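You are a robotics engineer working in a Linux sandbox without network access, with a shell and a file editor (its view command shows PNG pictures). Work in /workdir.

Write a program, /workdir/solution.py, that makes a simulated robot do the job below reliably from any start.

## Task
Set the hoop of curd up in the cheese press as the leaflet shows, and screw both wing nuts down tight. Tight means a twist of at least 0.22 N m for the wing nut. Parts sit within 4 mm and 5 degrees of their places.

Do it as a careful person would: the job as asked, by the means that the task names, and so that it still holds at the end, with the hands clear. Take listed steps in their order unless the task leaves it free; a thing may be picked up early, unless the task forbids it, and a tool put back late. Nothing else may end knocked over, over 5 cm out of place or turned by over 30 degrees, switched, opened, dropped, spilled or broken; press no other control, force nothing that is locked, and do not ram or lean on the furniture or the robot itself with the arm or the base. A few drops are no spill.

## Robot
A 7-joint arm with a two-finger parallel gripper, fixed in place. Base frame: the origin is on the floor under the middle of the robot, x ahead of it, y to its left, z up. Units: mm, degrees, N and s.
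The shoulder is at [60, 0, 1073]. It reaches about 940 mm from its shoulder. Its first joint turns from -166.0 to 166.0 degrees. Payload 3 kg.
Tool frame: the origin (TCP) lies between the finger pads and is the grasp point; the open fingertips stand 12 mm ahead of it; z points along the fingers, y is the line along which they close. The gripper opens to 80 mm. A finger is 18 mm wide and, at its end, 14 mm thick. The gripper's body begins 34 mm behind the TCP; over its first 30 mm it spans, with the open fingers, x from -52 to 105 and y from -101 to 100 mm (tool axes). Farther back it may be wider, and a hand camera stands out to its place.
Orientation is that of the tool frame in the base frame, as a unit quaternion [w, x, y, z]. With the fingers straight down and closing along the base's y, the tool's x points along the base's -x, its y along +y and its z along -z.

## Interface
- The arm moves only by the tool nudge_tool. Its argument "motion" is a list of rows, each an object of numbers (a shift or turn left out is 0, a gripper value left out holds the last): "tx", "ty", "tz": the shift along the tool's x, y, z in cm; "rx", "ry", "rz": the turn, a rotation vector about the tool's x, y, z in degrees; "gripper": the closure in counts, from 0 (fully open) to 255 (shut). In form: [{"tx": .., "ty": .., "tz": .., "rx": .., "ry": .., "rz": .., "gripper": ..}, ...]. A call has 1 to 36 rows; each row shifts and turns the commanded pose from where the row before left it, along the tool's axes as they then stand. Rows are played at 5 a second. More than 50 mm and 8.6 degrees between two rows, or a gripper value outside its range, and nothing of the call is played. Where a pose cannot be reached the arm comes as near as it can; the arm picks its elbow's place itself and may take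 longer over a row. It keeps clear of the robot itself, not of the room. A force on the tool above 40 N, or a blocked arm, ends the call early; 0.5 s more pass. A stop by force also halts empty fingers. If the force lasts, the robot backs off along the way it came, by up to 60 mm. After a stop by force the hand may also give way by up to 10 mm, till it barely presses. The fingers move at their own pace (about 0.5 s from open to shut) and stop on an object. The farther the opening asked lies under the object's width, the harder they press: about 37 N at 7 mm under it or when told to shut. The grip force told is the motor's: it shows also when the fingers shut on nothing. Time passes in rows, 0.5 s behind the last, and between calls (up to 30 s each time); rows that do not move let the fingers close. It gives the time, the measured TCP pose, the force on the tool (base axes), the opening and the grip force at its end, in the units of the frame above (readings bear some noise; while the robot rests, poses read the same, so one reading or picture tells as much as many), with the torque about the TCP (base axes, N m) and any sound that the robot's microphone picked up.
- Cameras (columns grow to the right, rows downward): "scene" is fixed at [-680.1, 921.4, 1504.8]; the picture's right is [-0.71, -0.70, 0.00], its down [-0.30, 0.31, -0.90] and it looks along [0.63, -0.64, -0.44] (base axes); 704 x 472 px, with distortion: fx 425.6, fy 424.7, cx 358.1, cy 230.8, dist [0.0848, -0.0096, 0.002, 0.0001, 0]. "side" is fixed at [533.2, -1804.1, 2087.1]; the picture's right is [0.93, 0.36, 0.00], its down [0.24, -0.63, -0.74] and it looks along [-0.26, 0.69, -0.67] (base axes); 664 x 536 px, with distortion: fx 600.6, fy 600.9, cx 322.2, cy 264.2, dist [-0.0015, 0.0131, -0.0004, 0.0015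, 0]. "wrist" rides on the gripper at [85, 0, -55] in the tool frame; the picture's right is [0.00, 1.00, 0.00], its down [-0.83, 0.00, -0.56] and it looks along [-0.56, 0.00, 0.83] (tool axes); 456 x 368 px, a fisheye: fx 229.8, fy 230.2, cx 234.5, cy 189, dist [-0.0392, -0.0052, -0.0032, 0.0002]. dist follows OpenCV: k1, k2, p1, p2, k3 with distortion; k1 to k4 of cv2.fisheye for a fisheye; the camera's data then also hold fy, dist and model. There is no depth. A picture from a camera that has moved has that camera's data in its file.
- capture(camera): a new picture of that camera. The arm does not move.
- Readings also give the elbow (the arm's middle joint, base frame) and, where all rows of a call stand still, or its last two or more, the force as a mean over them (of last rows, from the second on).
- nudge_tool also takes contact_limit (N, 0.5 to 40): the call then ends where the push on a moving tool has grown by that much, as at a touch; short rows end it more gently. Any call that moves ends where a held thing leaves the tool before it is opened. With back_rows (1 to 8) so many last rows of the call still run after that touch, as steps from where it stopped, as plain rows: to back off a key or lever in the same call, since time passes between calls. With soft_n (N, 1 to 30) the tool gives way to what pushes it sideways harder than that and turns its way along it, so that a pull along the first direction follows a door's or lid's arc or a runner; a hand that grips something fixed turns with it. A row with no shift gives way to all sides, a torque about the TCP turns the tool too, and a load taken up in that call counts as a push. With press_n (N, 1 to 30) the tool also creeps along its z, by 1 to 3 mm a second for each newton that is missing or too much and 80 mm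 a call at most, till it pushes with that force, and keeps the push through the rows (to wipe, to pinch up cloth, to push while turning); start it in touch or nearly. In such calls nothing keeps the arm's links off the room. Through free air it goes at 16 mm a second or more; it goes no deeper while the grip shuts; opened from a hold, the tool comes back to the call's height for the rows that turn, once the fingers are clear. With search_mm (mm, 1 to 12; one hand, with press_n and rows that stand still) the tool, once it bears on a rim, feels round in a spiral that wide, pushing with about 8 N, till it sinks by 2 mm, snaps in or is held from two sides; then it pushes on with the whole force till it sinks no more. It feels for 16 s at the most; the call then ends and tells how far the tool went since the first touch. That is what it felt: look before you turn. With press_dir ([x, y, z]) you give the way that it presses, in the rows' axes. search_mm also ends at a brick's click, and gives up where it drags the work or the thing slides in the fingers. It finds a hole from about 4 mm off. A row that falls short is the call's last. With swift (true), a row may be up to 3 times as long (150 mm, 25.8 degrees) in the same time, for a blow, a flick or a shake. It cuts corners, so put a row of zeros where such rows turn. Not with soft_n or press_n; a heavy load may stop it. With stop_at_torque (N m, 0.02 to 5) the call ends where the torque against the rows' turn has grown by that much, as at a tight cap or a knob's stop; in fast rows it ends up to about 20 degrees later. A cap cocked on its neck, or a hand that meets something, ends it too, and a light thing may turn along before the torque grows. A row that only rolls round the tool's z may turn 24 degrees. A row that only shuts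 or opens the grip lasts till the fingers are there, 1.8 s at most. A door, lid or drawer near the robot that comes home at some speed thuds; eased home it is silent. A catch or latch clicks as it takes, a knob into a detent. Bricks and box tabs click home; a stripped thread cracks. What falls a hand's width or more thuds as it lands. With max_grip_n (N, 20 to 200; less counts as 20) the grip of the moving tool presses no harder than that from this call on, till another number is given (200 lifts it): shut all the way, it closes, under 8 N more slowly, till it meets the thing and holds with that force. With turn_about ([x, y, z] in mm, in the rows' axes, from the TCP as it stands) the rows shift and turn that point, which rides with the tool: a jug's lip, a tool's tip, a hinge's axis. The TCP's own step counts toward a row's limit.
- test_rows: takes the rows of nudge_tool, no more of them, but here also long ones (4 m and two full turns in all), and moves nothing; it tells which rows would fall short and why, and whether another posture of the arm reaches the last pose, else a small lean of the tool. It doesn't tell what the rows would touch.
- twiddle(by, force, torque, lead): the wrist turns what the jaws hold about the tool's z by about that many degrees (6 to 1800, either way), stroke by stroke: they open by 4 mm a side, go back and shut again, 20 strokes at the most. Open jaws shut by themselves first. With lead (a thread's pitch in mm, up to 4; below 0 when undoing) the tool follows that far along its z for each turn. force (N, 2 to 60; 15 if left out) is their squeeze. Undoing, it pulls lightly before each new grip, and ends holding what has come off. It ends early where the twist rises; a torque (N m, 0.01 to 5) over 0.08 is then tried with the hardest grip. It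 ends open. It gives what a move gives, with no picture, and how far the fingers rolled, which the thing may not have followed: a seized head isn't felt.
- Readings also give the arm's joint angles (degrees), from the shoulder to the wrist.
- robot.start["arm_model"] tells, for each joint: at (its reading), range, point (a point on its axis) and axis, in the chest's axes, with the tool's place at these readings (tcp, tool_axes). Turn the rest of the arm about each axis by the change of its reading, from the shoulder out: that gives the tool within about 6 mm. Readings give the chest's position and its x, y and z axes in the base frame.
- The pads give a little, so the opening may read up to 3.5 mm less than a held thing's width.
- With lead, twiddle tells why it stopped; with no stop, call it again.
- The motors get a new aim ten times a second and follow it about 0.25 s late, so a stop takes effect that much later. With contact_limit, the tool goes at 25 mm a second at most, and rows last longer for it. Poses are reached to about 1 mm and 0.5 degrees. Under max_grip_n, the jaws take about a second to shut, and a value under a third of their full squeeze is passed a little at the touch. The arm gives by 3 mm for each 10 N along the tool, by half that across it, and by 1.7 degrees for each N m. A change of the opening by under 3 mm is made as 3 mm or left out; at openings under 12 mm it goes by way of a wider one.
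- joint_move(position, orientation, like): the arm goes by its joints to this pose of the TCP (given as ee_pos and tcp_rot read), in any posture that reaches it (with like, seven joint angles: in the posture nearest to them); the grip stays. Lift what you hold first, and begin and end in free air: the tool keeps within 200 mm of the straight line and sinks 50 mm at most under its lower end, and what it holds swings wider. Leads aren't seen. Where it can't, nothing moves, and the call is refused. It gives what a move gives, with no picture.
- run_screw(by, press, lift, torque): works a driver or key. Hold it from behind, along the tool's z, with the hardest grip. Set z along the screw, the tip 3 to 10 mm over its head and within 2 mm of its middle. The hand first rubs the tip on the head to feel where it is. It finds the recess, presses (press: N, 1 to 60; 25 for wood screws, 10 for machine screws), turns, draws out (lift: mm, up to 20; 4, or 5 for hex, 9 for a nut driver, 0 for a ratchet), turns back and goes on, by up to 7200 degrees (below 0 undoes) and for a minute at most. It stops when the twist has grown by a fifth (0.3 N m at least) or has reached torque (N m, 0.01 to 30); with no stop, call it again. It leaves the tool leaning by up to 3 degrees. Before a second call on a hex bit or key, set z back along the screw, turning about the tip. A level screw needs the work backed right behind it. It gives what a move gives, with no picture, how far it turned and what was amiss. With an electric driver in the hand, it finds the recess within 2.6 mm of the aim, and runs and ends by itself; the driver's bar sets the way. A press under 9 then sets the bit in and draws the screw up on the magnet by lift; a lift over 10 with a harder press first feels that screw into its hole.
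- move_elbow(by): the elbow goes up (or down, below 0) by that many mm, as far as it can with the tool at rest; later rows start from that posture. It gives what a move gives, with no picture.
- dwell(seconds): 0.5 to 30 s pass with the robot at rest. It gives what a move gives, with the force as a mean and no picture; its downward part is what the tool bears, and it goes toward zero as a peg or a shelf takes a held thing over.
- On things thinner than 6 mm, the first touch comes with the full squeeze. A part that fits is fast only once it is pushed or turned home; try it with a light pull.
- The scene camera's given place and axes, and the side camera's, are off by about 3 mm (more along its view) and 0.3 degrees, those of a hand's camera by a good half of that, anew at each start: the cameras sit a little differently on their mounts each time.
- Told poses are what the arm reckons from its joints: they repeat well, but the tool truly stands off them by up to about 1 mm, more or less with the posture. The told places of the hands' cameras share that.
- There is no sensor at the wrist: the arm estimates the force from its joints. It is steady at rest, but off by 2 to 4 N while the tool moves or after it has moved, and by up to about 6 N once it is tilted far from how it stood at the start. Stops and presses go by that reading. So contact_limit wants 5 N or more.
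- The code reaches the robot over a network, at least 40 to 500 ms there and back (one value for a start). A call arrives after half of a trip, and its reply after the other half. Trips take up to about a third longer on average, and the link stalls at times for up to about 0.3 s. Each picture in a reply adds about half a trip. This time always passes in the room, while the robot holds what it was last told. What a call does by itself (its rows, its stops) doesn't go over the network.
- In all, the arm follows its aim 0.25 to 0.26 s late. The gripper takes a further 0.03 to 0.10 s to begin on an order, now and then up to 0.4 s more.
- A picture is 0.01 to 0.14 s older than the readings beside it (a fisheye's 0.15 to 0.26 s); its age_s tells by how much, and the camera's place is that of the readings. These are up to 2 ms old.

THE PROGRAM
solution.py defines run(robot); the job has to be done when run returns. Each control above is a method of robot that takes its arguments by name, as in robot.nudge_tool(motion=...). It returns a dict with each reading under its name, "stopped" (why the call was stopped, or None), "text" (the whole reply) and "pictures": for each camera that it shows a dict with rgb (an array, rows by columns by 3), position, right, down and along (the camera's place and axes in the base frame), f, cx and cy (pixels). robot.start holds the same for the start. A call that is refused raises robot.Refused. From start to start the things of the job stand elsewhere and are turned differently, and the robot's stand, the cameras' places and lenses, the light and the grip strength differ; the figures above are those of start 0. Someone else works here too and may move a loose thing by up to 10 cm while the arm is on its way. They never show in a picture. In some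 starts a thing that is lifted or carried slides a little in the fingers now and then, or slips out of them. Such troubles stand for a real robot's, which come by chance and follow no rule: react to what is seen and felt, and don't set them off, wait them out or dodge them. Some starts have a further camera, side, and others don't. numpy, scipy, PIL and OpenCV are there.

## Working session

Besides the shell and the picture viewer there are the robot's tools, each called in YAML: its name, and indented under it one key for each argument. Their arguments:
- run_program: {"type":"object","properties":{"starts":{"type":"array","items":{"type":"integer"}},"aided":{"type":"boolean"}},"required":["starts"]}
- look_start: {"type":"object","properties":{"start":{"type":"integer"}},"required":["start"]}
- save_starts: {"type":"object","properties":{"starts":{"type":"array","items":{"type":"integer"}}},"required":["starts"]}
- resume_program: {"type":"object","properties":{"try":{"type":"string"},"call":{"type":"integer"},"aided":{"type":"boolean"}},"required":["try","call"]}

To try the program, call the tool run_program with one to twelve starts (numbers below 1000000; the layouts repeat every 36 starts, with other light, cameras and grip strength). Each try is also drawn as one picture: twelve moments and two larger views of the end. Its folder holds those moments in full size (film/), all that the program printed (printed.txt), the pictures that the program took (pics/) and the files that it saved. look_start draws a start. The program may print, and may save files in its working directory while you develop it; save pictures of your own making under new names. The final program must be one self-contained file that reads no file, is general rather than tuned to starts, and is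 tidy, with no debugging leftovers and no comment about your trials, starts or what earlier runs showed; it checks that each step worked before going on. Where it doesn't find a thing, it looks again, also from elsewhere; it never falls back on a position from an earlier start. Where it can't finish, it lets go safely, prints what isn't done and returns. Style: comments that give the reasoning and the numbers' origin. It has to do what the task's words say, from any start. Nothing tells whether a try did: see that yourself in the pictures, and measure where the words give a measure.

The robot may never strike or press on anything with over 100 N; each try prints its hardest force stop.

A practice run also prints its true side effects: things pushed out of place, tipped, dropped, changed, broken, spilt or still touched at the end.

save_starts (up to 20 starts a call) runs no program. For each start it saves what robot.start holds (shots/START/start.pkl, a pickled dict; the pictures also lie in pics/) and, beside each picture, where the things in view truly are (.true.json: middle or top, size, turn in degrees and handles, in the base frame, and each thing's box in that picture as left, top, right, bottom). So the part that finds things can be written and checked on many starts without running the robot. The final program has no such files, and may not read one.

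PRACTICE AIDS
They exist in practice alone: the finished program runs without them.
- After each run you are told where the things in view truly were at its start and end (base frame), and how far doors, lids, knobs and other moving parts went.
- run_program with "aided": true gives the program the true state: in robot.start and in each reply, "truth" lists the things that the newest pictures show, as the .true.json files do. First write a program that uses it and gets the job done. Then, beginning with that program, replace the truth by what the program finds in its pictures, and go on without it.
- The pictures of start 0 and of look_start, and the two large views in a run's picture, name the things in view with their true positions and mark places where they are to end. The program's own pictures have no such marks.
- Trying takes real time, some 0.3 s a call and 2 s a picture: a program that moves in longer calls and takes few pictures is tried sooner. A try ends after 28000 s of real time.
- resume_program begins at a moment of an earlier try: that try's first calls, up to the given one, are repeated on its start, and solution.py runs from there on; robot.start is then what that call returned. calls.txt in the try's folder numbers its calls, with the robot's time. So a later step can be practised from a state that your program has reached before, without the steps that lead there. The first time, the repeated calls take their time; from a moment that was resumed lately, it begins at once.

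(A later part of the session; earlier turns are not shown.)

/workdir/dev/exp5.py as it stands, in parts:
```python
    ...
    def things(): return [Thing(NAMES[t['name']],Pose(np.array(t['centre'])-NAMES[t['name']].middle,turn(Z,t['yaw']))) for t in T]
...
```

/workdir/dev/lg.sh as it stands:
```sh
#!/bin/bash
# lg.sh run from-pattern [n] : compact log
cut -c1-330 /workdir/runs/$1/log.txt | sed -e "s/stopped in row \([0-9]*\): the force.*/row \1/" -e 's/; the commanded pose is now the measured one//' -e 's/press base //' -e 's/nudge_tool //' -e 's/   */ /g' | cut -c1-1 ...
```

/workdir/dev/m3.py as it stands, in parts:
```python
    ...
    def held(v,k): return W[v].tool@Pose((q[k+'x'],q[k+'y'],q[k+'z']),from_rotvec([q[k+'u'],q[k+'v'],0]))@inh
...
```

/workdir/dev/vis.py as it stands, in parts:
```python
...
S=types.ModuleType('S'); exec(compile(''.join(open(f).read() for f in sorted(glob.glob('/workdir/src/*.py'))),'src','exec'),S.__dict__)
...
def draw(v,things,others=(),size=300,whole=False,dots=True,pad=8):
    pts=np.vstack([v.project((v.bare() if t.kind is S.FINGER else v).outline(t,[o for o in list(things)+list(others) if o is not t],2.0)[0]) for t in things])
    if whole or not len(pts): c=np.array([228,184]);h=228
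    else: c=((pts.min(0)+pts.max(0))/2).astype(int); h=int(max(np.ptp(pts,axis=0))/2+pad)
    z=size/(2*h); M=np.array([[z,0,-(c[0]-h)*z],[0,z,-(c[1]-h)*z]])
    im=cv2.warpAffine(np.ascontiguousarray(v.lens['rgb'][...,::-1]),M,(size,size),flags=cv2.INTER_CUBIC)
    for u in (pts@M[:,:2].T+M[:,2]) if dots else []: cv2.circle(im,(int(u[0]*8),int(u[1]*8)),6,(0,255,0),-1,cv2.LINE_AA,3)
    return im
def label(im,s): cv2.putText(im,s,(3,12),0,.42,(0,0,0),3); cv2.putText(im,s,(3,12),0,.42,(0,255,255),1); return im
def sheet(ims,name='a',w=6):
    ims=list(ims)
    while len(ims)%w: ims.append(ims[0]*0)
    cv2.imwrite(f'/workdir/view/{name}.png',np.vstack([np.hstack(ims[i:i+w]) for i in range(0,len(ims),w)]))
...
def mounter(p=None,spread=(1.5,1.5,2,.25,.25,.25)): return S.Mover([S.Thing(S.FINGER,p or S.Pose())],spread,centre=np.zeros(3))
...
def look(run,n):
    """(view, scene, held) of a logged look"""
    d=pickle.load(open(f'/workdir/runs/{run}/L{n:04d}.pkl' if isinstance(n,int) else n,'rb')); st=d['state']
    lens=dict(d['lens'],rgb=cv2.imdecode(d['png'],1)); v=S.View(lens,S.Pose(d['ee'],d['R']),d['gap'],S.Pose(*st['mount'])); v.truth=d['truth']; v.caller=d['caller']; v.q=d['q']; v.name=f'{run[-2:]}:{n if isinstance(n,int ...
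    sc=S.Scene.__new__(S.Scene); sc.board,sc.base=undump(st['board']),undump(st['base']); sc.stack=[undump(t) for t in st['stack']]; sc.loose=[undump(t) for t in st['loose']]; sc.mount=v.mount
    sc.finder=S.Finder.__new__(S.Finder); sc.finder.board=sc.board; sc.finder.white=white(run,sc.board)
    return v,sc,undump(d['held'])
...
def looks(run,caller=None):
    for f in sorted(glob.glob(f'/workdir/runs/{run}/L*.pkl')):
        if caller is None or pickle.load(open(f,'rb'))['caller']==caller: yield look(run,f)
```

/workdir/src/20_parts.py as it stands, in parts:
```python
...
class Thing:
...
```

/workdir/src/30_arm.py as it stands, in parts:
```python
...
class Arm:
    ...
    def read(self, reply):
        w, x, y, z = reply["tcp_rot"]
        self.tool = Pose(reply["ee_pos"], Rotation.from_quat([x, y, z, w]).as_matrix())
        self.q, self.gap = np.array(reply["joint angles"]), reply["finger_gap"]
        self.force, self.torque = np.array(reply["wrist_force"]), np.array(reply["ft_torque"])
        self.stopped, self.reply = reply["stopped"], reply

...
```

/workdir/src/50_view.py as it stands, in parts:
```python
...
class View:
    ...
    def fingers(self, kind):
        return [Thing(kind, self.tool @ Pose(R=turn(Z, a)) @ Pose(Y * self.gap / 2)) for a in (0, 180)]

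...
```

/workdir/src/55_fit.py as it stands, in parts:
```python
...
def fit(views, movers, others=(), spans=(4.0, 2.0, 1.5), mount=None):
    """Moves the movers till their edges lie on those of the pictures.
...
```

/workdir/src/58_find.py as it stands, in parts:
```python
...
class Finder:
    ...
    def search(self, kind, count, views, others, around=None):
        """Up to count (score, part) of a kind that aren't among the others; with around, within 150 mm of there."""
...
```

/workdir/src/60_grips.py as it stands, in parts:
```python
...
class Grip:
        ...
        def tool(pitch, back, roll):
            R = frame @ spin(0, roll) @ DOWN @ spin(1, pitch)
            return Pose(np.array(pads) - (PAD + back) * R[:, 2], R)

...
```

run_program:
  starts: [72,69,57,38,64,56,63,47]
  aided: true

```text
start 72: the program ran to its end; ended at 821 s after 485 calls; force stops 0; side effects: none; picture: runs/018_start72/film.png
truly, at the start (base frame, mm): press base middle [449.0, 484.0, 862.0], turned -45.0 degrees; drip pan middle [346.0, 636.0, 760.0], turned -45.0 degrees; drain cup middle [227.0, 504.0, 766.0], turned -26.0 degrees; cheese hoop middle [187.0, 651.0, 797.0], turned 125.0 degrees; follower disc middle [675.0, 322.0, 772.0], turned -45.0 degrees; pusher block middle [647.0, 226.0, 770.0], turned 116.0 degrees; cross bar middle [378.0, 357.0, 761.0], turned -45.0 degrees; press spring middle [593.0, 467.0, 767.0], turned 100.0 degrees; brass collar middle [502.0, 325.0, 768.0], turned -45.0 degrees; press spring middle [565.0, 251.0, 767.0], turned -48.0 degrees; brass collar middle [541.0, 286.0, 768.0], turned -45.0 degrees; wing nut middle [767.0, 289.0, 752.0], turned 159.0 degrees; wing nut middle [624.0, 147.0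, 752.0], turned 88.0 degrees
truly, at the end (base frame, mm): press base middle [447.0, 489.0, 862.0], turned -45.0 degrees; drip pan middle [447.0, 489.0, 785.0], turned -45.0 degrees; drain cup middle [448.0, 489.0, 794.0], turned -28.0 degrees; cheese hoop middle [449.0, 489.0, 830.0], turned 126.0 degrees; follower disc middle [450.0, 488.0, 865.0], turned -75.0 degrees; pusher block middle [450.0, 488.0, 887.0], turned 116.0 degrees; cross bar middle [448.0, 489.0, 914.0], turned -45.0 degrees; press spring middle [504.0, 432.0, 938.0], turned 71.0 degrees; brass collar middle [505.0, 431.0, 956.0], turned 64.0 degrees; press spring middle [389.0, 547.0, 938.0], turned -55.0 degrees; brass collar middle [389.0, 547.0, 957.0], turned 61.0 degrees; wing nut middle [505.0, 431.0, 972.0], turned -120.0 degrees; wing nut middle [389.0, 547.0, 973.0], turned 134.0 degrees; parts board middle [422.0, 457.0, 755.0], turned -45.0 degrees

start 69: the program ran to its end; ended at 293 s after 193 calls; force stops 0; side effects: none; picture: runs/018_start69/film.png
truly, at the start (base frame, mm): press base middle [590.0, 343.0, 862.0], turned -45.0 degrees; drip pan middle [488.0, 495.0, 760.0], turned -45.0 degrees; drain cup middle [377.0, 397.0, 766.0], turned -89.0 degrees; cheese hoop middle [392.0, 584.0, 797.0], turned -47.0 degrees; follower disc middle [847.0, 187.0, 772.0], turned 172.0 degrees; pusher block middle [808.0, 37.0, 762.0], turned -144.0 degrees; cross bar middle [520.0, 216.0, 761.0], turned -45.0 degrees; press spring middle [750.0, 285.0, 767.0], turned -29.0 degrees; brass collar middle [643.0, 184.0, 768.0], turned -45.0 degrees; press spring middle [783.0, -2.0, 755.0], turned -26.0 degrees; brass collar middle [682.0, 145.0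, 768.0], turned -45.0 degrees; wing nut middle [730.0, 205.0, 764.0], turned -27.0 degrees; wing nut middle [746.0, 108.0, 764.0], turned -123.0 degrees; parts board middle [562.0, 315.0, 755.0], turned -45.0 degrees
truly, at the end (base frame, mm): press base middle [590.0, 343.0, 862.0], turned -45.0 degrees; drip pan middle [591.0, 343.0, 785.0], turned -46.0 degrees; drain cup middle [590.0, 343.0, 795.0], turned -89.0 degrees; cheese hoop middle [590.0, 343.0, 831.0], turned -49.0 degrees; follower disc middle [590.0, 344.0, 866.0], turned 97.0 degrees; pusher block middle [808.0, 37.0, 762.0], turned -144.0 degrees; cross bar middle [520.0, 216.0, 761.0], turned -45.0 degrees; press spring middle [750.0, 285.0, 767.0], turned -29.0 degrees; brass collar middle [643.0, 184.0, 768.0], turned -45.0 degrees; press spring middle [783.0, -2.0, 755.0], turned -26.0 degrees; brass collar middle [682.0, 145.0, 768.0], turned -45.0 degrees; wing nut middle [730.0, 205.0, 764.0], turned -27.0 degrees; wing nut middle [746.0, 108.0, 764.0], turned -123.0 degrees; parts board middle [562.0, 315.0, 755.0], turned -45.0 degrees
follower: the follower isn't in the fingers
pusher block: no way to grip the pusher block
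pusher block: no way to grip the pusher block
pusher block: no way to grip the pusher block
pusher block: no way to grip the pusher block
pusher block: no way to grip the pusher block
pusher block: no way to grip the pusher block
Stopped: no way to grip the pusher block. Not done: pusher block, cross bar, spring, spring, collar, collar, wing nut, wing nut, tightening the nuts.

start 57: the program ran to its end; ended at 492 s after 352 calls; force stops 0; side effects: none; picture: runs/018_start57/film.png
truly, at the start (base frame, mm): press base middle [484.0, 378.0, 862.0], turned -45.0 degrees; drip pan middle [382.0, 530.0, 760.0], turned -45.0 degrees; drain cup middle [297.0, 417.0, 766.0], turned -45.0 degrees; cheese hoop middle [244.0, 589.0, 797.0], turned -94.0 degrees; follower disc middle [725.0, 104.0, 766.0], turned -127.0 degrees; pusher block middle [798.0, 172.0, 758.0], turned 10.0 degrees; cross bar middle [414.0, 251.0, 761.0], turned -45.0 degrees; press spring middle [523.0, 31.0, 749.0], turned 133.0 degrees; brass collar middle [537.0, 219.0, 768.0], turned -45.0 degrees; press spring middle [729.0, 268.0, 767.0], turned 174.0 degrees; brass collar middle [576.0, 180.0, 768.0], turned -45.0 degrees; wing nut middle [677.0, 224.0, 764.0], turned 158.0 degrees; wing nut middle [652.0, 41.0, 750.0], turned 77.0 degrees; parts board middle [456.0, 350.0, 755.0], turned -45.0 degrees
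truly, at the end (base frame, mm): press base middle [510.0, 348.0, 867.0], turned -37.0 degrees; drip pan middle [514.0, 344.0, 791.0], turned 80.0 degrees; drain cup middle [515.0, 344.0, 800.0], turned -37.0 degrees; cheese hoop middle [514.0, 345.0, 836.0], turned -90.0 degrees; follower disc middle [511.0, 346.0, 871.0], turned -121.0 degrees; pusher block middle [510.0, 347.0, 893.0], turned 15.0 degrees; cross bar middle [593.0, 451.0, 749.0], turned -47.0 degrees; press spring middle [523.0, 31.0, 749.0], turned 133.0 degrees; brass collar middle [537.0, 219.0, 768.0], turned -45.0 degrees; press spring middle [729.0, 268.0, 767.0], turned 174.0 degrees; brass collar middle [576.0, 180.0, 768.0], turned -45.0 degrees; wing nut middle [677.0, 224.0, 764.0], turned 158.0 degrees; wing nut middle [652.0, 41.0, 750.0], turned 77.0 degrees; parts board middle [456.0, 350.0, 755.0], turned -45.0 degrees
cross bar: the press isn't where it was
cross bar: the cross bar doesn't go into its place
cross bar: no way to grip the cross bar
cross bar: no way to grip the cross bar
cross bar: no way to grip the cross bar
cross bar: no way to grip the cross bar
Stopped: no way to grip the cross bar. Not done: cross bar, spring, spring, collar, collar, wing nut, wing nut, tightening the nuts.

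start 38: the program ran to its end; ended at 916 s after 540 calls; force stops 0; side effects: none; picture: runs/018_start38/film.png
truly, at the start (base frame, mm): press base middle [626.0, 379.0, 862.0], turned -45.0 degrees; drip pan middle [523.0, 531.0, 760.0], turned -45.0 degrees; drain cup middle [438.0, 417.0, 766.0], turned -45.0 degrees; cheese hoop middle [325.0, 477.0, 797.0], turned 24.0 degrees; follower disc middle [935.0, 166.0, 766.0], turned -21.0 degrees; pusher block middle [788.0, 145.0, 770.0], turned -45.0 degrees; cross bar middle [555.0, 251.0, 761.0], turned -45.0 degrees; press spring middle [434.0, 259.0, 749.0], turned -49.0 degrees; brass collar middle [679.0, 219.0, 768.0], turned -45.0 degrees; press spring middle [760.0, 223.0, 767.0], turned -45.0 degrees; brass collar middle [718.0, 181.0, 768.0], turned -45.0 degrees; wing nut middle [749.0, 121.0, 764.0], turned -45.0 degrees; wing nut middle [807.0, 69.0, 752.0], turned 30.0 degrees
truly, at the end (base frame, mm): press base middle [626.0, 378.0, 862.0], turned -46.0 degrees; drip pan middle [625.0, 377.0, 785.0], turned -3.0 degrees; drain cup middle [624.0, 377.0, 794.0], turned -48.0 degrees; cheese hoop middle [625.0, 378.0, 830.0], turned 33.0 degrees; follower disc middle [625.0, 379.0, 865.0], turned -30.0 degrees; pusher block middle [625.0, 379.0, 887.0], turned -32.0 degrees; cross bar middle [626.0, 379.0, 914.0], turned -46.0 degrees; press spring middle [683.0, 320.0, 938.0], turned -91.0 degrees; brass collar middle [568.0, 437.0, 957.0], turned -62.0 degrees; press spring middle [568.0, 438.0, 938.0], turned -46.0 degrees; brass collar middle [683.0, 320.0, 957.0], turned -44.0 degrees; wing nut middle [568.0, 437.0, 973.0], turned -41.0 degrees; wing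 nut middle [683.0, 319.0, 972.0], turned 25.0 degrees; parts board middle [597.0, 351.0, 755.0], turned -45.0 degrees
pusher block: the pusher block isn't in the fingers

start 64: the program ran to its end; ended at 779 s after 483 calls; force stops 0; side effects: none; picture: runs/018_start64/film.png
truly, at the start (base frame, mm): press base middle [530.0, 442.0, 862.0], turned 127.0 degrees; drip pan middle [382.0, 601.0, 760.0], turned -45.0 degrees; drain cup middle [297.0, 488.0, 766.0], turned -45.0 degrees; cheese hoop middle [223.0, 623.0, 797.0], turned 28.0 degrees; follower disc middle [670.0, 295.0, 772.0], turned -176.0 degrees; pusher block middle [755.0, 191.0, 758.0], turned -9.0 degrees; cross bar middle [414.0, 322.0, 761.0], turned -45.0 degrees; press spring middle [477.0, 146.0, 749.0], turned 133.0 degrees; brass collar middle [537.0, 290.0, 768.0], turned -45.0 degrees; press spring middle [696.0, 167.0, 755.0], turned 31.0 degrees; brass collar middle [576.0, 251.0, 768.0], turned -45.0 degrees; wing nut middle [595.0, 170.0, 764.0], turned 73.0 degrees; wing nut middle [634.0, 93.0, 752.0], turned -25.0 degrees
truly, at the end (base frame, mm): press base middle [532.0, 444.0, 862.0], turned 127.0 degrees; drip pan middle [531.0, 444.0, 785.0], turned -83.0 degrees; drain cup middle [531.0, 445.0, 794.0], turned -50.0 degrees; cheese hoop middle [532.0, 446.0, 830.0], turned 21.0 degrees; follower disc middle [532.0, 446.0, 865.0], turned -171.0 degrees; pusher block middle [531.0, 446.0, 887.0], turned -3.0 degrees; cross bar middle [531.0, 444.0, 914.0], turned -54.0 degrees; press spring middle [580.0, 378.0, 938.0], turned 166.0 degrees; brass collar middle [483.0, 510.0, 957.0], turned 91.0 degrees; press spring middle [483.0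, 510.0, 938.0], turned 25.0 degrees; brass collar middle [581.0, 378.0, 957.0], turned -57.0 degrees; wing nut middle [483.0, 510.0, 972.0], turned -94.0 degrees; wing nut middle [580.0, 378.0, 973.0], turned -35.0 degrees; parts board middle [457.0, 421.0, 755.0], turned -45.0 degrees

start 56: the program ran to its end; ended at 298 s after 225 calls; force stops 0; side effects: none; picture: runs/018_start56/film.png
truly, at the start (base frame, mm): press base middle [555.0, 378.0, 862.0], turned -45.0 degrees; drip pan middle [453.0, 530.0, 760.0], turned -45.0 degrees; drain cup middle [349.0, 390.0, 766.0], turned 125.0 degrees; cheese hoop middle [273.0, 508.0, 797.0], turned -111.0 degrees; follower disc middle [781.0, 216.0, 772.0], turned -45.0 degrees; pusher block middle [725.0, 26.0, 758.0], turned 23.0 degrees; cross bar middle [484.0, 251.0, 761.0], turned -45.0 degrees; press spring middle [697.0, 372.0, 767.0], turned 70.0 degrees; brass collar middle [608.0, 219.0, 768.0], turned -45.0 degrees; press spring middle [732.0, 101.0, 767.0], turned 102.0 degrees; brass collar middle [647.0, 180.0, 768.0], turned -45.0 degrees; wing nut middle [812.0, 124.0, 752.0], turned -140.0 degrees; wing nut middle [706.0, 160.0, 764.0], turned 48.0 degrees
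truly, at the end (base frame, mm): press base middle [568.0, 342.0, 867.0], turned -31.0 degrees; drip pan middle [571.0, 340.0, 791.0], turned 46.0 degrees; drain cup middle [573.0, 339.0, 800.0], turned 135.0 degrees; cheese hoop middle [572.0, 340.0, 836.0], turned -101.0 degrees; follower disc middle [571.0, 340.0, 871.0], turned -4.0 degrees; pusher block middle [570.0, 340.0, 893.0], turned 32.0 degrees; cross bar middle [556.0, 413.0, 846.0], turned -73.0 degrees; press spring middle [697.0, 372.0, 767.0], turned 70.0 degrees; brass collar middle [608.0, 219.0, 768.0], turned -45.0 degrees; press spring middle [732.0, 101.0, 767.0], turned 102.0 degrees; brass collar middle [647.0, 180.0, 768.0], turned -45.0 degrees; wing nut middle [812.0, 124.0, 752.0], turned -140.0 degrees; wing nut middle [706.0, 160.0, 764.0], turned 48.0 degrees; parts board middle [527.0, 350.0, 755.0], turned -45.0 degrees
cross bar: the press isn't where it was
cross bar: no way to grip the cross bar
cross bar: no way to grip the cross bar
cross bar: no way to grip the cross bar
cross bar: no way to grip the cross bar
cross bar: no way to grip the cross bar
Stopped: no way to grip the cross bar. Not done: cross bar, spring, spring, collar, collar, wing nut, wing nut, tightening the nuts.

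start 63: the program ran to its end; ended at 906 s after 574 calls; force stops 0; side effects: none; picture: runs/018_start63/film.png
truly, at the start (base frame, mm): press base middle [599.0, 262.0, 862.0], turned -45.0 degrees; drip pan middle [496.0, 414.0, 760.0], turned -45.0 degrees; drain cup middle [412.0, 301.0, 766.0], turned -45.0 degrees; cheese hoop middle [333.0, 436.0, 797.0], turned 17.0 degrees; follower disc middle [826.0, 100.0, 772.0], turned -45.0 degrees; pusher block middle [773.0, -7.0, 770.0], turned 79.0 degrees; cross bar middle [529.0, 135.0, 761.0], turned -45.0 degrees; press spring middle [887.0, 163.0, 749.0], turned 138.0 degrees; brass collar middle [652.0, 103.0, 768.0], turned -45.0 degrees; press spring middle [740.0, -84.0, 755.0], turned -64.0 degrees; brass collar middle [691.0, 64.0, 768.0], turned -45.0 degrees; wing nut middle [642.0, 22.0, 764.0], turned -45.0 degrees; wing nut middle [906.0, 75.0, 752.0], turned -97.0 degrees; parts board middle [571.0, 234.0, 755.0], turned -45.0 degrees; leaflet middle [715.0, 473.0, 873.0], turned -47.0 degrees
truly, at the end (base frame, mm): press base middle [599.0, 263.0, 862.0], turned -46.0 degrees; drip pan middle [597.0, 263.0, 785.0], turned 76.0 degrees; drain cup middle [598.0, 262.0, 794.0], turned 148.0 degrees; cheese hoop middle [599.0, 263.0, 830.0], turned 17.0 degrees; follower disc middle [599.0, 263.0, 865.0], turned -30.0 degrees; pusher block middle [599.0, 263.0, 887.0], turned 80.0 degrees; cross bar middle [599.0, 264.0, 914.0], turned -46.0 degrees; press spring middle [655.0, 204.0, 938.0], turned -30.0 degrees; brass collar middle [657.0, 204.0, 957.0], turned 142.0 degrees; press spring middle [541.0, 322.0, 938.0], turned -61.0 degrees; brass collar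 middle [541.0, 321.0, 957.0], turned -47.0 degrees; wing nut middle [542.0, 321.0, 973.0], turned -46.0 degrees; wing nut middle [656.0, 204.0, 972.0], turned 86.0 degrees; parts board middle [570.0, 234.0, 755.0], turned -45.0 degrees

start 47: the program ran to its end; ended at 767 s after 469 calls; force stops 0; side effects: none; picture: runs/018_start47/film.png
truly, at the start (base frame, mm): press base middle [590.0, 414.0, 862.0], turned -45.0 degrees; drip pan middle [488.0, 566.0, 760.0], turned -45.0 degrees; drain cup middle [284.0, 513.0, 766.0], turned 143.0 degrees; cheese hoop middle [363.0, 636.0, 797.0], turned -159.0 degrees; follower disc middle [853.0, 148.0, 760.0], turned 24.0 degrees; pusher block middle [673.0, 132.0, 770.0], turned -86.0 degrees; cross bar middle [520.0, 286.0, 761.0], turned -45.0 degrees; press spring middle [763.0, 371.0, 767.0], turned -80.0 degrees; brass collar middle [643.0, 255.0, 768.0], turned -45.0 degrees; press spring middle [901.0, 212.0, 755.0], turned -82.0 degrees; brass collar middle [682.0, 216.0, 768.0], turned -45.0 degrees; wing nut middle [771.0, 298.0, 764.0], turned -129.0 degrees; wing nut middle [755.0, 76.0, 750.0], turned 51.0 degrees
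truly, at the end (base frame, mm): press base middle [588.0, 411.0, 862.0], turned -46.0 degrees; drip pan middle [587.0, 410.0, 785.0], turned -45.0 degrees; drain cup middle [587.0, 410.0, 795.0], turned 126.0 degrees; cheese hoop middle [587.0, 411.0, 831.0], turned -161.0 degrees; follower disc middle [587.0, 411.0, 866.0], turned 7.0 degrees; pusher block middle [587.0, 411.0, 888.0], turned -59.0 degrees; cross bar middle [588.0, 411.0, 915.0], turned -47.0 degrees; press spring middle [532.0, 471.0, 939.0], turned -84.0 degrees; brass collar middle [532.0, 470.0, 958.0], turned -84.0 degrees; press spring middle [644.0, 352.0, 939.0], turned -83.0 degrees; brass collar middle [644.0, 352.0, 958.0], turned -47.0 degrees; wing nut middle [531.0, 470.0, 974.0], turned 150.0 degrees; wing nut middle [645.0, 351.0, 980.0], turned 160.0 degrees; parts board middle [562.0, 385.0, 755.0], turned -45.0 degrees
wing nut: no way to grip the wing nut
wing nut: the wing nut doesn't sit right
wing nut: no way to grip the wing nut
wing nut: no way to grip the wing nut
wing nut: no way to grip the wing nut
wing nut: no way to grip the wing nut
Stopped: no way to grip the wing nut. Not done: wing nut, tightening the nuts.
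```

```bash
cd /workdir; dev/lg.sh 018_start56 "done pusher" 22; echo; dev/lg.sh 018_start57 "done pusher" 22; tail -c 300 runs/018_start56/printed.txt
```

```text
[ 123 167.9] put_in ==== done pusher block 
[ 123 167.9] decide cross bar tilt0 at[ 40.2 -99.7 8.7] lean0 pitch0 cost0.0 gap47 press=True steps1 
[ 127 172.8] relocate cross bar tilt0.0/0 err[-0.6 -0.1 -0.3] dyaw-0.4 moved 2.1 
[ 132 180.0] pick gap 29.5 F[ 0.4 0.2 -0.2] 
[ 139 188.2] sight_held score 0.79 cross bar tilt0.4/0 err[-1.7 -0. -0.9] dyaw-0.5 slid [-0.4 0.8 0.1 -0.1 -0.2 0.2] 
[ 139 188.2] sight_press True tilt0.0/0 err[-0.6 1.2 -0.2] dyaw-0.5 
[ 146 195.4] {'contact_limit': 6} STOP row 9
[ 147 196.7] {'contact_limit': 6} STOP row 4
[ 148 198.0] {'contact_limit': 6} STOP row 3
[ 148 198.0] lower False off [ 0.3 -0.8 50.9 -0.1 -0.2 -0.1] F[0.2 0.3 1.1] gap 29.5 q[ 8. 22. 29. 107. -14. 54. -92.] 
[ 156 205.8] sight_held score 0.79 cross bar tilt5.1/5 err[-1.4 -0.4 -0.6] dyaw-0.7 slid [1.4 0. 7.3 0.2 4.9 0. ] 
[ 156 205.8] sight_press False tilt0.0/3 err[-13.6 37.2 -5.3] dyaw-14.5 
[ 156 205.8] put_in TROUBLE the press isn't where it was
[ 157 210.7] {'contact_limit': 6} STOP row 16
[ 171 227.8] sight_press True tilt0.0/3 err[ 6.8 1.1 -5.4] dyaw0.5 
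[ 171 227.8] survey 
 cross bar tilt43.8/62 err[ 35.3 91.4 -86.1] dyaw28.6
 spring tilt86.4/0 err[ 2.9 1.1 -6.5]
 spring tilt0.0/0 err[ 0.7 -1.6 -0.4]
 collar tilt0.0/0 err[ 0.4 -1.2 -0.6]
 collar tilt0.0/0 err[ 0.7 -1.2 -0.7]
 wing nut tilt0.0/0 err[ 0.1 -2.1 -0.9] dyaw-0.8

[ 130 190.2] put_in ==== done pusher block 
[ 130 190.2] decide cross bar tilt0 at[ 40.3 -99.9 8.7] lean0 pitch0 cost0.0 gap47 press=True steps1 
[ 134 199.0] relocate cross bar tilt0.0/0 err[-0.4 0.6 -0.3] dyaw-0.4 moved 1.5 
[ 138 206.0] pick gap 29.5 F[-0.9 1.4 -2.1] 
[ 145 214.7] sight_held score 0.76 cross bar tilt0.1/0 err[-0.4 0.9 0.3] dyaw-0.5 slid [-0.6 0.7 0.1 -0. -0.1 0.2] 
[ 145 214.7] sight_press True tilt0.1/0 err[0.7 1.3 0. ] dyaw-0.4 
[ 147 220.6] {'contact_limit': 6} STOP row 21
[ 148 221.9] {'contact_limit': 6} STOP row 3
[ 149 223.2] {'contact_limit': 6} STOP row 3
[ 149 223.2] lower False off [-0.5 -0. 17.4 -0. 0.1 0. ] F[-1.4 0.3 2.2] gap 29.5 q[ 50. 14. -12. 121. 4. 45. -99.] 
[ 157 232.0] sight_held score 0.78 cross bar tilt4.1/4 err[-1.3 -0. -0.6] dyaw-0.4 slid [-0.5 0.2 -2.9 0. -4.4 -0. ] 
[ 157 232.0] sight_press True tilt0.0/0 err[ 0.9 1.5 -0.1] dyaw-0.6 
[ 160 234.2] sight_held score 0.77 cross bar tilt0.3/0 err[-1.1 0. -0.2] dyaw-0.5 slid [ 0.1 -0.2 -0.1 -0. 0.1 -0.1] 
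[ 160 234.2] sight_press True tilt0.0/0 err[ 1. 1.5 -0.1] dyaw-0.6 
[ 167 241.8] {'contact_limit': 6} STOP row 9
[ 168 243.1] {'contact_limit': 6} STOP row 3
[ 169 244.3] {'contact_limit': 6} STOP row 3
[ 169 244.3] lower False off [ 0.6 -0. 52.1 0. -0. -0.2] F[-0.5 -0.1 2.7] gap 29.5 q[ 49. 11. -10. 120. -4. 49. -93.] 
[ 177 252.4] sight_held score 0.78 cross bar tilt3.8/4 err[-1.2 0.8 -0. ] dyaw0.3 slid [0.5 0.2 4. 0.1 3.4 0. ] 
[ 177 252.4] sight_press False tilt0.0/10 err[-12.9 24.6 -15.1] dyaw-8.6 
[ 177 252.4] put_in TROUBLE the press isn't where it was
[ 178 254.9] {'contact_limit': 6} STOP row 4
ss bar
cross bar: no way to grip the cross bar
cross bar: no way to grip the cross bar
cross bar: no way to grip the cross bar
cross bar: no way to grip the cross bar
Stopped: no way to grip the cross bar. Not done: cross bar, spring, spring, collar, collar, wing nut, wing nut, tightening the nuts.
```

```bash
cd /workdir; dev/lg.sh 018_start72 "done collar" 200 | tail -n +9 | cut -c1-150
```

```text
[ 270 359.0] sight_seated score 0.57 collar tilt0.8/1 err[ 0.1 -0.1 0. ] in press [-82.3 -0.1 202.3] 
[ 270 359.0] put_in ==== done collar 
[ 270 359.0] decide wing nut tilt0 at[360.8 -75.2 -0.4] lean0 pitch0 cost0.0 gap37 press=True steps1 
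[ 273 363.9] relocate wing nut tilt0.0/0 err[ 0.5 -0.7 -0.7] dyaw0.3 moved 2.2 
[ 278 370.9] pick gap 19.0 F[-0.5 -1.2 -0.5] 
[ 281 376.6] sight_held score 0.55 wing nut tilt0.2/1 err[ 1.5 0.9 -0.8] dyaw0.6 slid [-0. -1.3 -0. -0.1 -0. -0.1] 
[ 281 376.6] sight_press True tilt0.0/0 err[ 1.7 0.8 -0.4] dyaw-0.1 
[ 288 383.2] {'contact_limit': 6} STOP row 5
[ 288 383.2] lower True off [-0.7 0. -0.2 0.4 0.2 0. ] F[ 2.1 -0.3 -0.5] gap 19.0 q[ 25. 24. 38. 105. -17. 56. -65.] 
[ 289 388.1] start_thread T[0.27, 0.09, 0.07] F[-3.1 -5.8 1. ] q7 99.8 held [-0.1 -1.3 14.6] 
[ 294 393.3] sight_press True tilt0.0/0 err[ 1. -0.5 -0.4] dyaw-0.0 
[ 294 393.3] sight_seated score 0.70 wing nut tilt1.6/0 err[-0.4 0.9 -0.7] dyaw-0.6 in press [ 83.7 0.2 216. ] 
[ 294 393.3] put_in ==== done wing nut 
[ 298 400.9] sight_press True tilt0.0/0 err[ 1.9 0.1 -0.4] dyaw0.0 
[ 298 400.9] sight_seated score 0.67 wing nut tilt0.9/0 err[ 0.4 1.2 -3.8] dyaw-0.5 in press [ 83.6 0.2 213. ] 
[ 307 410.4] grip_nut F[-1.4 -2.9 -1. ] gap 19.2 q[ 28. 24. 34. 105. -16. 56. -74.] 
[ 328 477.9] wind (1800, 22.5) -> None T[0.16, -0.01, 0.05] F[-3.2 0.5 0. ] gap 22.4 q7 -73.0 
[ 332 481.8] sight_press True tilt0.0/0 err[ 1.8 0.6 -0.1] dyaw0.0 
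[ 332 481.8] sight_seated score 0.58 wing nut tilt0.3/0 err[ 0.2 1.7 -4.2] dyaw1.1 in press [ 83.8 0.3 206.3] 
[ 332 481.8] decide wing nut tilt0 at[361.2 126.6 -0.3] lean0 pitch0 cost0.0 gap37 press=True steps1 
[ 336 488.7] relocate wing nut tilt0.0/0 err[ 2.1 0.7 -0.5] dyaw0.2 moved 3.1 
[ 342 497.0] pick gap 19.0 F[-0.7 -0.8 0.9] 
[ 345 501.6] sight_held score 0.54 wing nut tilt0.4/1 err[2.2 0.8 0. ] dyaw0.7 slid [-0. -1.4 -0.3 0. 0. -0.3] 
[ 345 501.6] sight_press True tilt0.0/0 err[ 1.7 1.5 -0.3] dyaw-0.2 
[ 352 508.1] {'contact_limit': 6} STOP row 4
[ 353 512.0] {'press_n': 3, 'search_mm': 4} STOP stopped in row 2: it sank and bears again, or is held from two sides F [1.2, 0.6, -1.0] T [0.12, -0.0
[ 354 513.3] {'contact_limit': 6} STOP row 3
[ 354 513.3] lower True off [-0. -0.8 0.5 -0. -0.2 0. ] F[ 0.5 -0.8 -1.2] gap 18.7 q[ 12. 20. 34. 109. -14. 55. -97.] 
[ 355 518.7] start_thread T[-0.1, 0.14, -0.01] F[-3.2 -2.7 0.3] q7 76.1 held [ 0.4 -1.4 14.3] 
[ 360 523.6] sight_press True tilt0.0/0 err[ 0.4 0.6 -0.3] dyaw0.0 
[ 360 523.6] sight_seated score 0.61 wing nut tilt2.4/0 err[-0.7 1.6 0.2] dyaw-0.7 in press [-81. 0.3 216.9] 
[ 360 523.6] put_in ==== done wing nut 
[ 364 531.2] sight_press True tilt0.0/0 err[ 1.4 1.2 -0.2] dyaw0.0 
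[ 364 531.2] sight_seated score 0.68 wing nut tilt1.6/0 err[ 0.4 1.7 -3.9] dyaw-0.5 in press [-81.2 0.3 212.7] 
[ 368 536.8] grip_nut F[-2.4 -5.5 -1.5] gap 19.2 q[ 17. 20. 29. 109. -12. 54. -91.] 
[ 389 604.4] wind (1800, 22.5) -> None T[0.1, -0.02, 0.16] F[-0.4 -1.8 -0.3] gap 22.1 q7 -89.9 
[ 393 608.3] sight_press True tilt0.0/0 err[ 1.2 1.4 -0.1] dyaw0.2 
[ 393 608.3] sight_seated score 0.66 wing nut tilt0.7/0 err[ 2.1 -0.2 -0.6] dyaw-0.0 in press [-82.9 0. 209.9] 
[ 397 612.8] sight_press True tilt0.0/0 err[ 1.7 1.4 -0. ] dyaw-0.0 
[ 397 612.8] sight_seated score 0.68 wing nut tilt0.1/0 err[ 2.2 1. -1. ] dyaw0.1 in press [-82. -0.8 209.4] 
[ 401 618.3] grip_nut F[ 0.7 -3.1 -0.7] gap 19.0 q[ 10. 22. 38. 109. -16. 55. -131.] 
[ 408 669.0] wind (360, 2.0) -> None T[0.27, 0.09, 0.09] F[-2.2 -1.8 0. ] gap 19.0 q7 40.9 
[ 412 696.5] {'stop_at_torque': 0.3} STOP stopped in row 34: the torque grew by the amount asked F [-2.0, -0.4, -1.3] T [0.05, -0.14, 0.05] gap 19.0 q
[ 412 696.5] wind (360, 2.0) -> 164.4942125347123 T[0.05, -0.14, 0.05] F[-2. -0.4 -1.3] gap 19.0 q7 25.8 
[ 413 697.5] rest T[0.09, -0.2, 0.05] 
[ 415 699.4] rest T[0.03, -0.24, 0.39] 
[ 417 701.3] rest T[0.09, -0.24, 0.5] 
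[ 419 704.1] tighten 529.4942125347122 
[ 423 711.1] sight_press True tilt0.0/0 err[ 0.9 1.3 -0.1] dyaw0.3 
[ 423 711.1] sight_seated score 0.65 wing nut tilt0.4/0 err[ 0.2 1.7 -3.4] dyaw-0.3 in press [ 82.8 1.1 207.1] 
[ 426 715.8] grip_nut F[ 1. -4.6 -1.8] gap 22.6 q[ 25. 26. 38. 104. -19. 57. -108.] 
[ 427 725.3] {'stop_at_torque': 0.3} STOP stopped in row 25: the torque grew by the amount asked F [-2.2, -5.4, -1.6] T [0.31, -0.16, 0.07] gap 18.7 q
[ 427 725.3] wind (360, 2.0) -> 47.21395954855053 T[0.31, -0.16, 0.07] F[-2.2 -5.4 -1.6] gap 18.7 q7 -63.9 
[ 428 726.4] rest T[0.33, -0.15, 0.09] 
[ 430 728.3] rest T[0.31, -0.13, 0.2] 
[ 432 730.2] rest T[0.27, -0.1, 0.23] 
[ 434 732.1] rest T[0.24, -0.17, 0.19] 
[ 436 734.0] rest T[0.33, -0.07, 0.19] 
[ 438 735.9] rest T[0.31, -0.07, 0.18] 
[ 440 737.8] rest T[0.35, -0.12, 0.19] 
[ 442 739.7] rest T[0.28, -0.12, 0.18] 
[ 448 773.9] {'stop_at_torque': 0.3} STOP stopped in row 6: the torque grew by the amount asked F [0.1, 0.3, -0.5] T [0.04, 0.22, 0.06] gap 19.0 q [ 3
[ 448 773.9] wind (360, 2.0) -> 212.81897613788942 T[0.04, 0.22, 0.06] F[ 0.1 0.3 -0.5] gap 19.0 q7 -28.5 
[ 449 774.9] rest T[0.1, 0.17, 0.04] 
[ 451 776.8] rest T[0.1, 0.18, 0.43] 
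[ 453 779.6] tighten 270.03293568643994 
[ 457 785.4] sight_press True tilt0.0/0 err[ 0.9 1. -0.2] dyaw-0.1 
[ 457 785.4] sight_seated score 0.64 wing nut tilt0.7/0 err[ 0.8 1.1 -1.5] dyaw0.0 in press [-81.9 0.1 207.1] 
[ 461 791.9] grip_nut F[-2.1 -1.6 -1.1] gap 19.0 q[ 6. 24. 42. 108. -19. 55. -184.] 
[ 462 795.4] {'stop_at_torque': 0.3} STOP stopped in row 11: the torque grew by the amount asked F [0.5, -0.6, -0.3] T [0.0, 0.04, 0.03] gap 18.7 q [ 
[ 462 795.4] wind (360, 2.0) -> 18.777038270499883 T[0.0, 0.04, 0.03] F[ 0.5 -0.6 -0.3] gap 18.7 q7 -166.9 
[ 463 796.5] rest T[-0.08, 0.01, 0.08] 
[ 465 798.3] rest T[0.24, 0.1, 0.22] 
[ 467 800.2] rest T[0.05, 0.07, 0.35] 
[ 469 802.1] rest T[0.11, 0.03, 0.4] 
[ 471 804.0] rest T[0.18, 0.05, 0.33] 
[ 473 805.9] rest T[0.2, 0.02, 0.37] 
[ 475 807.8] rest T[0.14, 0.05, 0.38] 
[ 477 809.7] rest T[0.19, 0.09, 0.34] 
[ 479 813.2] {'stop_at_torque': 0.3} STOP stopped in row 11: the torque grew by the amount asked F [-0.5, -1.8, -0.2] T [0.02, 0.24, 0.2] gap 19.0 q [
[ 479 813.2] wind (360, 2.0) -> 17.804333354289042 T[0.02, 0.24, 0.2] F[-0.5 -1.8 -0.2] gap 19.0 q7 -146.4 
[ 480 814.3] rest T[0.23, 0.21, 0.18] 
[ 482 816.2] rest T[0.31, 0.18, 0.45] 
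[ 484 819.0] tighten 46.58137162478893 
[ 485 820.8] END cpu 23.84449926
```

```bash
cd /workdir/dev; export OMP_NUM_THREADS=1 OPENBLAS_NUM_THREADS=1; cat > t7.py <<'E'
import re,sys,glob,numpy as np
np.set_printoptions(precision=1,suppress=True)
R=np.array([[.707,-.707],[.707,.707]])
for f in sorted(sum([glob.glob(f'/workdir/runs/{r}*/log.txt') for r in sys.argv[1:]],[])):
    L=open(f).read().split('\n'); print(f.split('/')[-2],[re.search(r'mount (\[.*?\])',l).group(1) for l in L if 'mount' in l]); out=[]
    for a,b in zip(L,L[1:]):
        if 'sight_held' in a and 'sight_press True' in b:
            v=lambda s,k:np.array(re.search(k+r' ?\[(.*?)\]',s).group(1).split(),float)
            try: n=re.search(r'score \S+ (.*?) tilt',a).group(1).split()[-1][:4]; d=R@(v(a,'err')-v(b,'err'))[:2]
            except AttributeError: continue
            if n not in('pan','cup','hoop'): out.append(f"{n} y{v(a,'slid')[1]:+.1f} d({d[0]:+.1f},{d[1]:+.1f})")
    print('   ',' | '.join(out))
E
python3 t7.py 017 018
```

```text
017_start36 ['[ 0.9 -1.2 -1.  -0.9  1.1  0.3]']
    foll y-0.7 d(+0.3,+0.6) | bloc y-0.4 d(+0.6,+0.4) | bar y+0.1 d(+0.1,-1.4) | bar y-0.1 d(-0.1,-0.7) | spri y+0.1 d(+1.1,-0.9) | spri y+0.3 d(-1.0,-0.7)
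017_start37 ['[-0.5 -0.4  0.8 -3.3 -0.   0.3]']
    foll y-1.0 d(+0.4,+1.2) | bloc y-0.4 d(-0.6,+1.1) | bar y+0.9 d(-0.0,-0.3) | spri y+0.7 d(+1.6,+0.2) | spri y+0.8 d(+1.5,-0.4) | coll y+0.8 d(-0.6,+0.4)
017_start39 ['[-0.2 -0.7  4.6 -2.8 -0.8 -0.1]']
    foll y-2.3 d(-1.1,-0.3) | bloc y-1.9 d(+0.1,-1.1) | bar y-1.6 d(+0.3,+0.3) | bar y-0.2 d(+0.1,-0.1) | bar y+0.0 d(+0.4,-0.2) | spri y-1.1 d(+0.7,-0.7)
017_start40 ['[-1.1  0.3 -0.5 -3.3 -0.2 -1.3]']
    foll y-0.5 d(+0.6,+0.8) | bloc y-0.3 d(-0.1,+1.0) | bar y-0.6 d(-0.7,-0.1) | spri y-0.8 d(+1.6,+0.5) | spri y-0.6 d(+2.1,-0.8) | coll y-0.9 d(+1.1,+0.1) | coll y-0.4 d(+4.2,-0.7)
017_start41 ['[-0.5 -0.8 -0.5 -1.6  3.3 -5.2]']
    foll y+0.4 d(-0.2,-0.2) | bloc y+0.9 d(-0.7,+0.1) | bar y+0.5 d(+0.4,-0.2) | spri y+0.2 d(-0.4,-1.6) | spri y+0.1 d(-0.8,-0.4) | coll y-0.0 d(-2.3,-2.2)Traceback (most recent call last):
  File "/workdir/dev/t7.py", line 5, in <module>
    L=open(f).read().split('\n'); print(f.split('/')[-2],[re.search(r'mount (\[.*?\])',l).group(1) for l in L if 'mount' in l]); out=[]
                                                          ^^^^^^^^^^^^^^^^^^^^^^^^^^^^^^^^^^^^^
AttributeError: 'NoneType' object has no attribute 'group'
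```

```bash
cd /workdir/dev; export OMP_NUM_THREADS=1 OPENBLAS_NUM_THREADS=1; cat > t8.py <<'E'
from vis import *
ims=[]
for run,ns in (('018_start56',(136,139,156)),('018_start57',(142,145,157))):
    fs=sorted(glob.glob(f'/workdir/runs/{run}/L*.pkl')); 
    for n in ns:
        f=min(fs,key=lambda f:abs(int(f[-8:-4])-n)); v,sc,held=look(run,f)
        bar=S.Thing(S.BAR,v.tool@held.pose); ims.append(label(draw(v,[sc.base,bar],sc.stack,size=560,whole=True,dots=True),v.name+v.caller))
sheet(ims,w=3)
E
python3 t8.py
```

```text
(no output)
```

View /workdir/view/a.png

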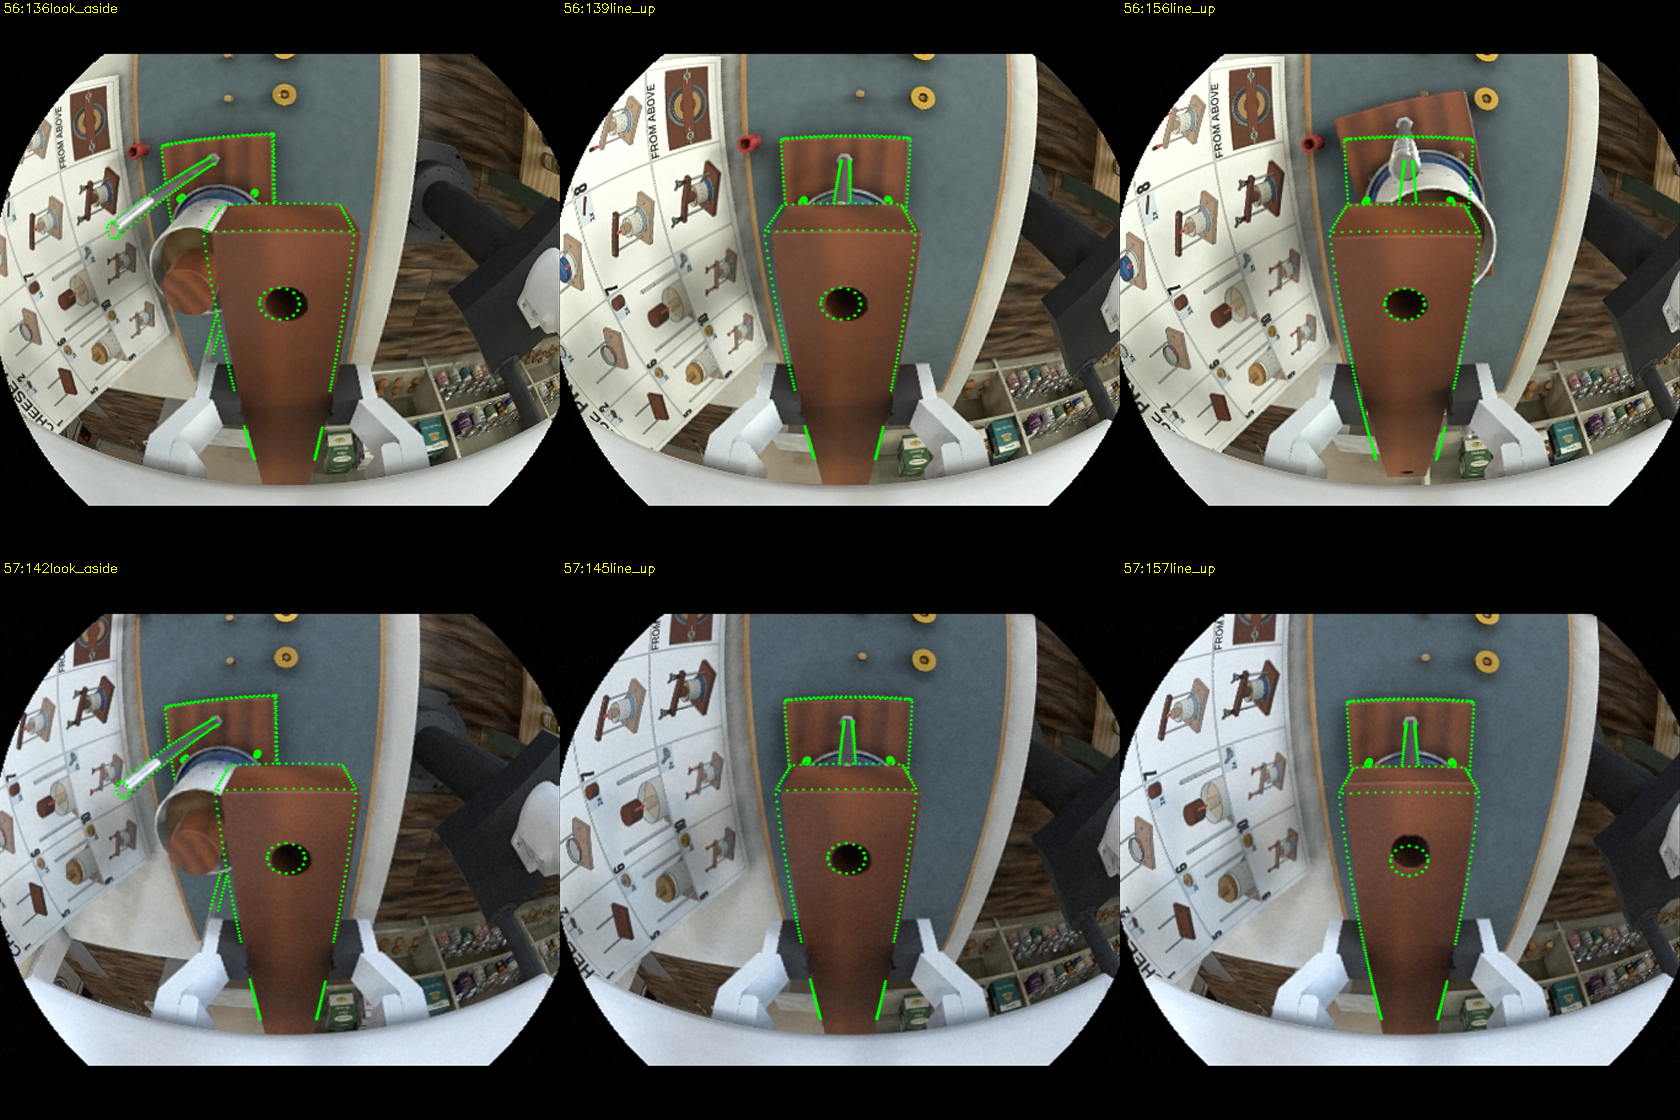

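```bash
cd /workdir/dev; export OMP_NUM_THREADS=1 OPENBLAS_NUM_THREADS=1; sed -i "s/if 'mount' in l/if 'begin mount' in l/" t7.py; python3 t7.py 018; cat > t8.py <<'E'
from vis import *
ims=[]
for run in sys.argv[1:]:
    out=[]
    for i,(v,sc,held) in enumerate(looks(run)):
        if i<3: v.mount=M0 if 0 else v.mount
        if i>3 and i%4==0 and i<40:
            m0=v.mount; m=mounter(m0,(1.5,0.01,0.01,.001,.001,.001)); S.fit([v],[],[],(3,2,1.5),m); out.append(f"{v.gap:.0f}{'h' if held else ''}:{m.things[0].pose.p[0]-m0.p[0]:+.1f}")
            if i in(4,20,24): v.mount=m0; ims.append(label(draw(v,v.fingers(S.FINGER),size=420),v.name))
    print(run,' '.join(out))
sheet(ims[:12],w=4)
E
python3 t8.py 018_start56 018_start72 017_start39 018_start57
```

```text
018_start38 ['[-2.4  0.1 -1.8 -2.3 -2.5  1.7]']
    foll y-0.1 d(+0.1,+0.3) | bloc y+0.5 d(+0.1,+0.6) | bar y+0.7 d(+0.2,+0.5) | spri y+0.5 d(+1.9,+0.5) | spri y+0.7 d(-0.1,+0.3) | coll y+0.6 d(-0.1,+0.3) | coll y+0.6 d(+1.1,-0.2) | nut y-0.5 d(+0.4,+0.8) | nut y+0.5 d(+0.6,+1.2) | nut y+0.6 d(+0.8,-1.9) | nut y+0.0 d(+0.6,-1.8)
018_start47 ['[-0.7  1.9 -0.3 -3.6 -0.2 -1.3]']
    foll y-0.9 d(+0.4,+0.5) | bloc y-1.1 d(-0.4,+0.6) | bar y+1.1 d(+0.6,-0.2) | spri y-0.1 d(-1.2,+1.5) | spri y-0.1 d(-0.8,+2.5) | spri y+0.8 d(+0.8,+1.5) | coll y+1.1 d(-0.1,-0.1) | coll y+1.1 d(+1.5,-0.8) | nut y+1.1 d(+0.6,-0.3) | nut y+1.3 d(+1.3,-0.6)
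018_start56 ['[ 1.   0.4  3.5 -1.7 -1.2 -0.1]']
    foll y+0.9 d(+0.1,-0.7) | bloc y+0.6 d(+0.1,-0.4) | bar y+0.8 d(+0.1,-1.6)
018_start57 ['[ 0.2  0.9 -0.2 -0.7 -2.8  2.1]']
    foll y-1.1 d(+0.3,+0.7) | bloc y-0.4 d(-0.3,+0.8) | bar y+0.7 d(-0.5,-1.1) | bar y+0.2 d(-0.5,-2.6) | bar y-0.2 d(-0.4,-2.5) | bar y-0.8 d(-4.9,-1.1) | bar y+0.0 d(-4.3,-0.1) | bar y-0.1 d(-4.2,+0.1)
018_start63 ['[ 0.9 -0.6 -0.2 -3.  -1.8  0.6]']
    foll y-0.8 d(+0.9,-0.2) | bloc y-0.2 d(-0.6,+0.4) | bar y-0.6 d(+0.1,-0.6) | spri y-0.7 d(+2.4,-0.0) | spri y+0.3 d(+0.5,-0.4) | coll y-0.3 d(+0.8,-0.1) | coll y-0.1 d(+1.1,-1.3) | nut y+0.2 d(-0.1,-0.7) | nut y-0.2 d(+1.2,-0.5)
018_start64 ['[-0.7 -0.8 -0.5 -3.4  0.8 -0.7]']
    foll y+0.1 d(+0.2,+0.2) | bloc y-0.5 d(+1.5,-0.1) | bar y-0.3 d(+0.4,+0.4) | bar y-0.2 d(-0.1,-0.1) | bar y+0.1 d(-0.2,+0.2) | spri y+0.2 d(-2.1,+0.7) | spri y-0.9 d(+2.9,-0.1) | spri y+0.2 d(+2.3,-0.9) | coll y-1.5 d(+0.1,+0.1) | coll y-0.0 d(+0.8,-0.1) | coll y-0.9 d(+0.9,-1.1) | nut y+0.7 d(-0.3,-1.4) | nut y-1.5 d(+1.1,-1.1)
018_start69 ['[ 2.3  0.7  0.7 -1.2  1.5 -1.6]']
    foll y-0.3 d(+0.4,-0.6)
018_start72 ['[ 0.1 -1.  -2.  -3.5  0.7  1.5]']
    foll y-1.3 d(+0.8,-0.6) | bloc y-0.8 d(-0.6,-0.9) | bar y-1.2 d(+0.9,-0.2) | bar y-0.1 d(+1.3,-1.1) | spri y-1.6 d(+1.6,-0.9) | spri y-0.2 d(+0.1,-0.7) | coll y-0.0 d(+0.6,-2.0) | coll y-0.3 d(-0.1,-0.2) | nut y-1.3 d(-0.2,-0.1) | nut y-1.4 d(+0.8,-0.1)
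018_start56 3h:-0.9 13:-1.0 41:-0.4 44h:+0.0 30h:-0.8 80:-0.3 25:+0.3 50:-0.5 80:-0.4
018_start72 4h:+1.0 13:+1.1 41:+1.7 43h:+1.1 29h:+1.3 35:+1.4 17h:+0.3 34:+0.2 34:+0.8
017_start39 3h:+1.2 13:+1.4 41:+1.6 44h:+2.2 29h:+1.6 29h:+1.8 28:+1.7 25:+0.1
018_start57 21:-0.3 3h:+0.4 12:+0.6 60:+0.7 30h:-0.5 30h:-0.7 80:+0.1 30h:+0.3 30h:+0.7
```

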